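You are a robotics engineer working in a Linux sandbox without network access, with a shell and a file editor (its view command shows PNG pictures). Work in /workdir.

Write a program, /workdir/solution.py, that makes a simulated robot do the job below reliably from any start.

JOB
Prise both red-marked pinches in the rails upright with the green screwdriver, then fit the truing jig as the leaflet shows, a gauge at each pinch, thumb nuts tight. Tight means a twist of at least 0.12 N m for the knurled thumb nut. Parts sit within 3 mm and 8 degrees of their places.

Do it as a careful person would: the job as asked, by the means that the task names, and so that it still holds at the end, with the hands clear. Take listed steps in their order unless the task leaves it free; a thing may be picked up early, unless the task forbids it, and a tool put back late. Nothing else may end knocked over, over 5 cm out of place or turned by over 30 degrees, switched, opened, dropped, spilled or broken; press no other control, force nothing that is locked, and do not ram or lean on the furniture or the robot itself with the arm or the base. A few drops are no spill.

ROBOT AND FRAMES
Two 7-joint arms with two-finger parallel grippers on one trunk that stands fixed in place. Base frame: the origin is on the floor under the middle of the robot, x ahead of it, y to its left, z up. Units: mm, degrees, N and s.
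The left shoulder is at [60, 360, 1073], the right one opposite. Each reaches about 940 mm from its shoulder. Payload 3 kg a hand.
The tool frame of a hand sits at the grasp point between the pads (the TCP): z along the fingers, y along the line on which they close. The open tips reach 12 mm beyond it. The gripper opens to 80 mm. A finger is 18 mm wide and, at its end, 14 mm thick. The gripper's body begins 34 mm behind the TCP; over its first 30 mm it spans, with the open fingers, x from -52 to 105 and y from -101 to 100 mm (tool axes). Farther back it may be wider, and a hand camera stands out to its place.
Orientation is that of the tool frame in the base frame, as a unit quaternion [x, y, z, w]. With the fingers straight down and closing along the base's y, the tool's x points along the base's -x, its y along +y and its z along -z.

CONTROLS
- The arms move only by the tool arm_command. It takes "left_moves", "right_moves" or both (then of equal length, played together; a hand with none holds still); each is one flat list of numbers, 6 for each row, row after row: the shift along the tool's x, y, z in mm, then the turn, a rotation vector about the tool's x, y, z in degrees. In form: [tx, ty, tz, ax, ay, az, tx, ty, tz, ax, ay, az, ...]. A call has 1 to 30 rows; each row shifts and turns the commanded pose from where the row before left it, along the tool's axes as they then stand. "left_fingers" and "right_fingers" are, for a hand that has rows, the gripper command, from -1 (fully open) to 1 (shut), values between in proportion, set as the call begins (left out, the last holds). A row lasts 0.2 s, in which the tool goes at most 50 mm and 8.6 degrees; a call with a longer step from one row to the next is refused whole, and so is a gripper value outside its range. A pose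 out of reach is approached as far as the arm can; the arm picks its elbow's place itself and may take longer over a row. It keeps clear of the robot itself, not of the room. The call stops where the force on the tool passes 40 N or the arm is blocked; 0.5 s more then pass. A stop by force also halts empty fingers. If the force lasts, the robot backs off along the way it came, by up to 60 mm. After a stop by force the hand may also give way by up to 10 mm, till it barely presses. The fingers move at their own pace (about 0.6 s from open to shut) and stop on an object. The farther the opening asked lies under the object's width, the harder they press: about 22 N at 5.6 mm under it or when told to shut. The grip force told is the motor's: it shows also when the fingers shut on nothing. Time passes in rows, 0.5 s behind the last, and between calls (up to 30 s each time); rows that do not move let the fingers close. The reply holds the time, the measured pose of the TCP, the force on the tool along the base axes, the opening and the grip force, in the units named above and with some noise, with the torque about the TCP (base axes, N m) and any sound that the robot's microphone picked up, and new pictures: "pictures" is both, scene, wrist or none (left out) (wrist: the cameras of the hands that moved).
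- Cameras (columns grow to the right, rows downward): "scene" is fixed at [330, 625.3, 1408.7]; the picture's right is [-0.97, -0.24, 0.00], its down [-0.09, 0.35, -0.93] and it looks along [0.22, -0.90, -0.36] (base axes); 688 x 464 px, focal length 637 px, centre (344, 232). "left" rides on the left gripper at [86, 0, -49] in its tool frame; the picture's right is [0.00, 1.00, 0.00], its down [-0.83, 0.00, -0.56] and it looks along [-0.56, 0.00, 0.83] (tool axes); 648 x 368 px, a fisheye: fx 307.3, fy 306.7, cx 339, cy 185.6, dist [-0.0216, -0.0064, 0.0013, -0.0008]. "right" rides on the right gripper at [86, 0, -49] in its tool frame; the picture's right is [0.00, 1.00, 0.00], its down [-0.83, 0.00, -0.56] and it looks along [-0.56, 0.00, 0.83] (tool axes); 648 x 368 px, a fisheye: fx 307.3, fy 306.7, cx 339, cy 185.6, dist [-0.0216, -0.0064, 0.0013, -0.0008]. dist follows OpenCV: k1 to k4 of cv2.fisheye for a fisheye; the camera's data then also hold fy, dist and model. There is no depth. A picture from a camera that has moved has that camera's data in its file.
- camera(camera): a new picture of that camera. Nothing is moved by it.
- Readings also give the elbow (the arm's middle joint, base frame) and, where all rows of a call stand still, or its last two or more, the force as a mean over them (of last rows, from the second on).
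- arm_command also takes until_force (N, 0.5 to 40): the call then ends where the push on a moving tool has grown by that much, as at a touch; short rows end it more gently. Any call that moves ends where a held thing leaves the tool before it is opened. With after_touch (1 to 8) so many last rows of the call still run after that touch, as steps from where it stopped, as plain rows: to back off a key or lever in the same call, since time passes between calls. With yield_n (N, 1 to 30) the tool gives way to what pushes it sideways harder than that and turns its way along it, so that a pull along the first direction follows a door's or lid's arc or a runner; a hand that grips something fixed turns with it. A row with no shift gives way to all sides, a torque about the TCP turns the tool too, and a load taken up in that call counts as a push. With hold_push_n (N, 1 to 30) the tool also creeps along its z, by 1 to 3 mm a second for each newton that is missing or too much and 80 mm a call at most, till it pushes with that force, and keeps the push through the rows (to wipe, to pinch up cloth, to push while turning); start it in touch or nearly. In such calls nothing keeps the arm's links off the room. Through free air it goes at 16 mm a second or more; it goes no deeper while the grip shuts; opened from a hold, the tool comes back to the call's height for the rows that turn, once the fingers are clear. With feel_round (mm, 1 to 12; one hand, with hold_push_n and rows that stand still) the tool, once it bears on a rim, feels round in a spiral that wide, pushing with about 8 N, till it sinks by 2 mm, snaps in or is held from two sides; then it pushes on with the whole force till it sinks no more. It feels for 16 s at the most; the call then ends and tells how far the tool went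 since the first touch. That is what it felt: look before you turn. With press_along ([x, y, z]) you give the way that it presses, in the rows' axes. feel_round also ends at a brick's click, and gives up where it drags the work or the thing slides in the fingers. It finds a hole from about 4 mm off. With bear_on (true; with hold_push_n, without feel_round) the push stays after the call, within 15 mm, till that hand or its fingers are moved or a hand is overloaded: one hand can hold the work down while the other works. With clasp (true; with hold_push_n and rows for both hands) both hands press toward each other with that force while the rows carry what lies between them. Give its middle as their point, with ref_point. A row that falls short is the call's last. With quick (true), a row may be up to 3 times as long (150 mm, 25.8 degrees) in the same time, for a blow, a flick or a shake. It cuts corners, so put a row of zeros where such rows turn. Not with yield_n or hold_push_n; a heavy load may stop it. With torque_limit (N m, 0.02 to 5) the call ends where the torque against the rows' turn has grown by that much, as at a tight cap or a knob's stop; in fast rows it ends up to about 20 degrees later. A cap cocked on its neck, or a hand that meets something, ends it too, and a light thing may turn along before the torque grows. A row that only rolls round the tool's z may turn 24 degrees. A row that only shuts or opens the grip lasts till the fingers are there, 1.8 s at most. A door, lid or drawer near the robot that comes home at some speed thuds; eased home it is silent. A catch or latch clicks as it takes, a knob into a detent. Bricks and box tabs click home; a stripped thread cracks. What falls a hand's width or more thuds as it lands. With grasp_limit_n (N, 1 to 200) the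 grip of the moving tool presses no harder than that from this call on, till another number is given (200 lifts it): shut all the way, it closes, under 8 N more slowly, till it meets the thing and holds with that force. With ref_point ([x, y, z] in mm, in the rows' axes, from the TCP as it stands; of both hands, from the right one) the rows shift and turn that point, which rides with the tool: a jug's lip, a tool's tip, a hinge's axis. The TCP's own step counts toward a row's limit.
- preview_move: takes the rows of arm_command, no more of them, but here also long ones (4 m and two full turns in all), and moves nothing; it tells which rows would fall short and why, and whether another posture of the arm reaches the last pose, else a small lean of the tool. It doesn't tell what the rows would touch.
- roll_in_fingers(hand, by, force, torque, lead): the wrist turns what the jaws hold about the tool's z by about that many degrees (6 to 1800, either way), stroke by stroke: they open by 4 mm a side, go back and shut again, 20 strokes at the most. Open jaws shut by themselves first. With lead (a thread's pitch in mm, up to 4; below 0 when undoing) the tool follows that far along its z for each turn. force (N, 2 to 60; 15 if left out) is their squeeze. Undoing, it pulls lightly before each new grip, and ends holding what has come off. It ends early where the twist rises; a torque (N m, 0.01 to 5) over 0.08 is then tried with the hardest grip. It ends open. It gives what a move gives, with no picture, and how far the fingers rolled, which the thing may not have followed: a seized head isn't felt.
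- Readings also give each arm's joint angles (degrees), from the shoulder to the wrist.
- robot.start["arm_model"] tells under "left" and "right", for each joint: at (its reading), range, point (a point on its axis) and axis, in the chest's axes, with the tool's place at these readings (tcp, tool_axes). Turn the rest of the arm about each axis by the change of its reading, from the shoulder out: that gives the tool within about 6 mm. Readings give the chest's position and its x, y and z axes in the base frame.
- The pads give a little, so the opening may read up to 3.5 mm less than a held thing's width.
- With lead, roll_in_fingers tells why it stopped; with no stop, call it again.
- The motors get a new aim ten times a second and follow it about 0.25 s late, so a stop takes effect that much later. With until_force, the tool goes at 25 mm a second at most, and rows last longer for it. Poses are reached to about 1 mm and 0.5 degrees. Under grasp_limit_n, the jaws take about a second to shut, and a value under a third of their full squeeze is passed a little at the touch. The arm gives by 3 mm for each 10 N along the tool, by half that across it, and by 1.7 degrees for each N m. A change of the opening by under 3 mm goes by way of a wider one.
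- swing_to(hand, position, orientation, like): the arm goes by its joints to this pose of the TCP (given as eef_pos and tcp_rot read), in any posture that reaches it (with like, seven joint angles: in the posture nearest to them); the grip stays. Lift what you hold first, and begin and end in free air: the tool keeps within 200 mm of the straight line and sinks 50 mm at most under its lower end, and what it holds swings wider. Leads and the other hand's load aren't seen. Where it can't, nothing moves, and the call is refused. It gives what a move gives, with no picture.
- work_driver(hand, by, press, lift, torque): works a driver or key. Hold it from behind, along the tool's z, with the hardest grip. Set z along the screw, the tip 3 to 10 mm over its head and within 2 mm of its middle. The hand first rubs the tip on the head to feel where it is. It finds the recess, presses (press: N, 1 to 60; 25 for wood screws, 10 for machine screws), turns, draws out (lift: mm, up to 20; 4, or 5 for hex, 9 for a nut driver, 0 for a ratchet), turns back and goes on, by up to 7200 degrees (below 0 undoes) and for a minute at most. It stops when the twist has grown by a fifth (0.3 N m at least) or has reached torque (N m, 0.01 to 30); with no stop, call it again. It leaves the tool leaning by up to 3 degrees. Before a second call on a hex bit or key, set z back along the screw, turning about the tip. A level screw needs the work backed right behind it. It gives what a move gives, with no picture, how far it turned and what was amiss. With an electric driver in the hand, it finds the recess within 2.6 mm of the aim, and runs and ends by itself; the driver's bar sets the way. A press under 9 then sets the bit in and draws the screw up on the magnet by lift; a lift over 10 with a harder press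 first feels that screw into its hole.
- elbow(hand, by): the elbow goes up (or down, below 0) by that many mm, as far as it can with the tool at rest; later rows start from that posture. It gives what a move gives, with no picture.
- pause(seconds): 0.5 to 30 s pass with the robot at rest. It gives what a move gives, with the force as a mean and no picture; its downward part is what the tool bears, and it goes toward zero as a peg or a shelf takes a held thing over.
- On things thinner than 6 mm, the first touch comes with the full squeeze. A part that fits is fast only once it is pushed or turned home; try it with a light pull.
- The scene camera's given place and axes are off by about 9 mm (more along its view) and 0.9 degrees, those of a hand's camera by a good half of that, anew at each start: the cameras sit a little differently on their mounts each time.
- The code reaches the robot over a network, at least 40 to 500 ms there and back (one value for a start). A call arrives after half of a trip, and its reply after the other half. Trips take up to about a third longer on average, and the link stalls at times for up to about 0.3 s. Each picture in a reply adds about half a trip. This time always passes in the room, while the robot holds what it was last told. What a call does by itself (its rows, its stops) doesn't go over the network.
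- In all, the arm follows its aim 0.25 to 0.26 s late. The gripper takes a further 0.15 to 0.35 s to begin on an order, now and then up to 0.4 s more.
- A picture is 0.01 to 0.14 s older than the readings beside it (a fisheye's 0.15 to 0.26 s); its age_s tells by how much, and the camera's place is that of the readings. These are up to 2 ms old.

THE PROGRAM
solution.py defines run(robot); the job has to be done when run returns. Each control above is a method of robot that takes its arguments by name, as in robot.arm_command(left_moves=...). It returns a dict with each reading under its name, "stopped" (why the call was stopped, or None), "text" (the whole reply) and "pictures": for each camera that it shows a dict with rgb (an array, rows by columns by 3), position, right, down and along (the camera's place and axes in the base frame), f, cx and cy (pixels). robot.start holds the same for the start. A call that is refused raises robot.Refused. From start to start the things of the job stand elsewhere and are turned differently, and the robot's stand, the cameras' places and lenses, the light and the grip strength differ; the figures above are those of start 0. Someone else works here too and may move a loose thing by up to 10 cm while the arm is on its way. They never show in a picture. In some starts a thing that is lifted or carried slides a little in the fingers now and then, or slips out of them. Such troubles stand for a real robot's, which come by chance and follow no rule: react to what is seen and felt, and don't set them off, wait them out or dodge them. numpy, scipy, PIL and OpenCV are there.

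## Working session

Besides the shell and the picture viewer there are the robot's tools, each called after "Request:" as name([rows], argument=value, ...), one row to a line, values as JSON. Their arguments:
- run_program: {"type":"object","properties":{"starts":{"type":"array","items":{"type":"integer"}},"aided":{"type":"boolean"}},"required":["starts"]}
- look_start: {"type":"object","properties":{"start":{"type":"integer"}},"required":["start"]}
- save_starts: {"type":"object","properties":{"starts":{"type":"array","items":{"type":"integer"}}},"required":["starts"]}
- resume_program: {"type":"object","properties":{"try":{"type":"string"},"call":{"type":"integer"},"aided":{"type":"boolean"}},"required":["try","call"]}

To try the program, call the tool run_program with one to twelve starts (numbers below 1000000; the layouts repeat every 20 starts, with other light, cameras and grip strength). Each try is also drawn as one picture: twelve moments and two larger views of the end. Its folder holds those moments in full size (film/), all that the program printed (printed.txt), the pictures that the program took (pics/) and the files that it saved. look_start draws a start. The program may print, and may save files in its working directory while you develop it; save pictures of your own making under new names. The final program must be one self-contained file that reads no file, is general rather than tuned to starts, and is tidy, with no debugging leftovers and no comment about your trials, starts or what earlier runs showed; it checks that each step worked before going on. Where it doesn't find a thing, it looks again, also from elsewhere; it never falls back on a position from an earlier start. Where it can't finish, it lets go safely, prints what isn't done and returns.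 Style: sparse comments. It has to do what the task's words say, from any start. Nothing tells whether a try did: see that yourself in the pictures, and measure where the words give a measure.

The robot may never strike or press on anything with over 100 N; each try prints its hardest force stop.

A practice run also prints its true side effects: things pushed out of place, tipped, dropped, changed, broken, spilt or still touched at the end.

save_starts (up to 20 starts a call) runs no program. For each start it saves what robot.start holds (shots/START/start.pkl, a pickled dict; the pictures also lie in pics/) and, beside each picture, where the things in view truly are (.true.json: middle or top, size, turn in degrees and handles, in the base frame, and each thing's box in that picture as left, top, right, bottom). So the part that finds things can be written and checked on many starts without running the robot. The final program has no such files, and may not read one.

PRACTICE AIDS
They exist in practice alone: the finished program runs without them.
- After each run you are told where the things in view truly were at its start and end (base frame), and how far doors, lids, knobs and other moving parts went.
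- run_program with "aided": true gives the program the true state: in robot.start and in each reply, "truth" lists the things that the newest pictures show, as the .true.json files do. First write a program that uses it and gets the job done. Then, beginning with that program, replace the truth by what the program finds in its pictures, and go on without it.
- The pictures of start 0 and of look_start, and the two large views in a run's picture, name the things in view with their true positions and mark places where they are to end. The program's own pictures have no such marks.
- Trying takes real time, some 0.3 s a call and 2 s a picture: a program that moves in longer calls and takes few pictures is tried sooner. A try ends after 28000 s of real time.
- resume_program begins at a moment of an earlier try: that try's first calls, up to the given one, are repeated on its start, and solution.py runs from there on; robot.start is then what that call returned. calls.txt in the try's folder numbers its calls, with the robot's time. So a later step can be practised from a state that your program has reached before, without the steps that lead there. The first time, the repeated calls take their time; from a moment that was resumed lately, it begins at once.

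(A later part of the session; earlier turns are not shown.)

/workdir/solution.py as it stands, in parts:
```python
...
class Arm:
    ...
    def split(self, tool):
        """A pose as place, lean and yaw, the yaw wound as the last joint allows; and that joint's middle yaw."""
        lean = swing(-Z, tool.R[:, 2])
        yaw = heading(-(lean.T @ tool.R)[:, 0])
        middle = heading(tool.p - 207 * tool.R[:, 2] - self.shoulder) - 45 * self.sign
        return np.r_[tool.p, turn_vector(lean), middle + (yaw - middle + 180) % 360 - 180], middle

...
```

View /workdir/v/shut_e.png

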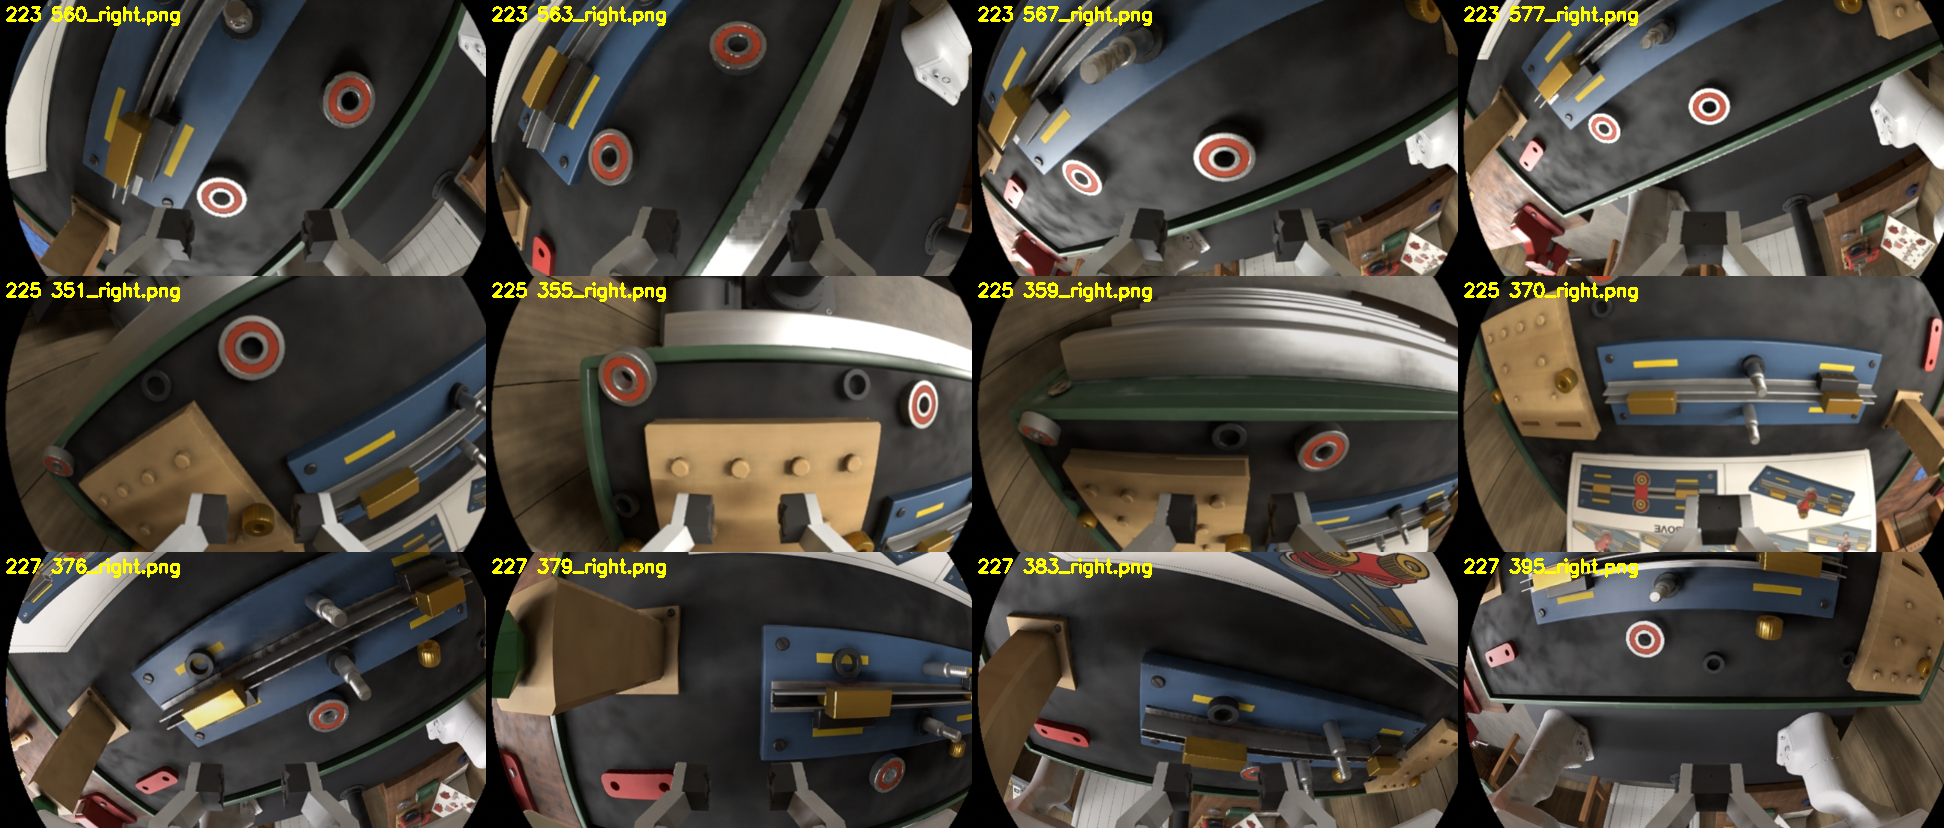

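```bash
cd /workdir && python3 - <<'EOF'
import glob
for d,k in (('223',577),('225',370),('227',395)):
    n=sorted(int(p.split('/')[-1].split('_')[0]) for p in glob.glob('runs/033_start%s/pics/*.png'%d) if not p.split('/')[-1].startswith('000'))
    L=[l.split() for l in open('runs/033_start%s/calls.txt'%d)]
    cams=[i for i,l in enumerate(L) if l[3]=='camera']
    print(d,len(n),len(cams))
    i=n.index(k)
    a,b=cams[i-1],cams[i]
    print('  ',' | '.join('%s %s +%.1f'%(L[j][0],L[j][3],float(L[j][1])-float(L[j-1][1])) for j in range(a,b+1)))
EOF
grep -n "def pick\|def grasp\|def take\|def fetch\|class Lost\|class Slip\|raise Lost\|raise Slip\|def holding\|def check_hold" solution.py
```

```text
223 178 178
   516 camera +0.3 | 517 arm_command +3.2 | 518 arm_command +1.4 | 519 arm_command +1.4 | 520 arm_command +1.1 | 521 arm_command +2.2 | 522 arm_command +2.2 | 523 arm_command +3.1 | 524 preview_move +0.9 | 525 arm_command +1.8 | 526 camera +0.3
225 135 135
   317 camera +0.1 | 318 arm_command +3.0 | 319 arm_command +1.2 | 320 arm_command +1.0 | 321 arm_command +1.7 | 322 arm_command +2.0 | 323 arm_command +2.9 | 324 preview_move +0.4 | 325 arm_command +2.7 | 326 preview_move +0.4 | 327 arm_command +1.7 | 328 camera +0.1
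227 147 147
   341 camera +0.1 | 342 arm_command +2.9 | 343 arm_command +1.2 | 344 arm_command +1.1 | 345 arm_command +1.8 | 346 arm_command +1.8 | 347 arm_command +2.8 | 348 preview_move +2.7 | 349 arm_command +3.4 | 350 preview_move +0.7 | 351 arm_command +2.0 | 352 camera +0.1
325:    def holding_at(self, pose):
1361:    def pick_out(self, kind, shots, spots):
1597:def pick(bench, part, grasp):
```

```bash
cd /workdir && sed -n 1585,1680p solution.py
```

```text
    plans = {}
    for cost, tool, tilt, near, key in sorted(options, key=lambda option: option[0]):
        if len(plans) > 5 and cost + 4 * (tilt > 0) > min(plan[0] for plan in plans.values()):
            break
        if key not in plans and arm.strain(tool) < 0.9 and near.gap(tool, BODY, 3) >= 3:
            if near.finger_gap(tool.shifted(0.7 * Z), fingers) > 2.5:
                plans[key] = cost + next_pick_cost(bench, near, part, tool @ held, tilt), tool
    return [tool for _, tool in sorted(plans.values(), key=lambda plan: plan[0])]


# ---------------------------------------------------------------- handling the parts

def pick(bench, part, grasp):
    """Grips and lifts the part; tells whether the hand has it."""
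    arm, kind, tool = bench.use(grasp.arm), part.kind, grasp.tool
    back = lambda distance: tool.shifted(-distance * tool.R[:, 2])
    arm.grip(grasp.opening)
    if bench.go(arm, back(50)):
        score, pose = kind.shape.refine(part.pose, [arm.shoot()], [1, 1, 0, 0, 0, 1], (1, 1, 0, 0, 0))
        if (score < part.score - 0.3 or np.linalg.norm(pose.p - part.pose.p) > 2.5) and part.steady < 2:
            return False
        if arm.settle(back(16 - tool.local(part.points())[:, 2].min())):
            arm.probe(tool, 5)
        short = (tool.p - arm.tool.p) @ tool.R[:, 2]
        if short < 2.5 and -max(4.5, grasp.width / 5) < arm.grip(0) - grasp.width < 1.5:
            arm.load, part.pose, part.width = part, gripped_pose(part, arm.tool), arm.opening
            bench.parts.remove(part)
            arm.follow([arm.tool.shifted(45 * Z)], step=8, until_force=20)
            if still_held(arm) and arm.tool.p[2] < tool.p[2] + 5:
                release(bench, arm)
                return False
            part.seated = False
            return True
        arm.grip(grasp.opening)
        arm.follow([back(50)], step=10)
    bench.failed.append(tool)
    return False


def gripped_pose(part, tool):
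    """The part's pose in the tool frame, once the pads have squared it."""
    held, up = tool.inverse() @ part.pose, part.up @ tool.R
    if abs(up[1]) > 0.7:
        up, along = Y * np.sign(up[1]), unit(held.R[:, 0] * [1, 0, 1] + 1e-6 * X)
    else:
        up = unit(up * [1, 0, 1])
        along = Y if not part.kind.round and abs(held.R[1, 0]) > 0.7 else np.cross(Y, up)
    return Pose(held.p * [1, 0, 1], np.c_[along, np.cross(up, along), up])


def drag(bench, part):
    """Draws a part that the fingers can't get round into the open, under their tips; tells whether there was a way."""
    plan = plan_drag(bench, part)
    if plan:
        arm, tool, shift = plan
        bench.use(arm).grip(0)
        bench.failed.append(tool)
        if bench.go(arm, tool.shifted(35 * Z)):
            if arm.settle(tool.shifted(6 * Z)) and arm.probe(tool.shifted(-4 * Z), 3):
                rows = arm.rows(arm.between(arm.tool, arm.tool.shifted(shift), 3)[:24])
                arm.press(6, -Z, [STILL] * 3 + rows + [STILL] * 3)
                part.pose = part.pose.shifted((arm.tool.p - tool.p) * [1, 1, 0])
                part.steady = part.misses = 0
                bench.used_spots.append(part.pose.p)
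            arm.follow([arm.tool.shifted(35 * Z)], step=8)
        arm.grip(50)
    return bool(plan)


def still_held(arm):
    return abs(arm.opening - arm.load.width) < 2


def measure_load(bench, arm, surely):
    """Sees whether the held part has slid in the fingers; if so, the other hand's camera helps to find where to."""
    shots, kind, axes = [arm.shoot()], arm.load.kind, arm.tool.R
    score, pose = kind.shape.refine(arm.held, shots, [1.5, 0, 0, 0, 0, 0], (2, 1, 0, 0, 0), 40, axes)
    if surely or score < kind.least - 0.25 or np.linalg.norm(pose.p - arm.held.p) > 2:
        shots += bench.looks(bench.other(arm), arm.held.p, 2, shots, slants=(55, 68), distances=(200, 260))[1:]
        bench.park(bench.other(arm))
        score, pose = best_fit(kind.shape.refine(arm.held, shots, [d, 0.3, d, 0, 3 * d, 0], axes=axes) for d in (1, 3))
        if len(shots) > 1 and score > kind.least - 0.2:
            arm.load.pose = arm.tool.inverse() @ pose


def release(bench, arm, spare=10):
    part = arm.load
    part.pose, arm.load = arm.held, None
    part.steady = part.misses = 0
    if part.kind is DRIVER:
        bench.fixed['driver'] = part.pose
    else:
        bench.parts.append(part)
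    arm.grip(max(arm.opening, part.width) + spare)
    arm.follow([arm.tool.shifted(45 * Z)], step=12)
    return part
```

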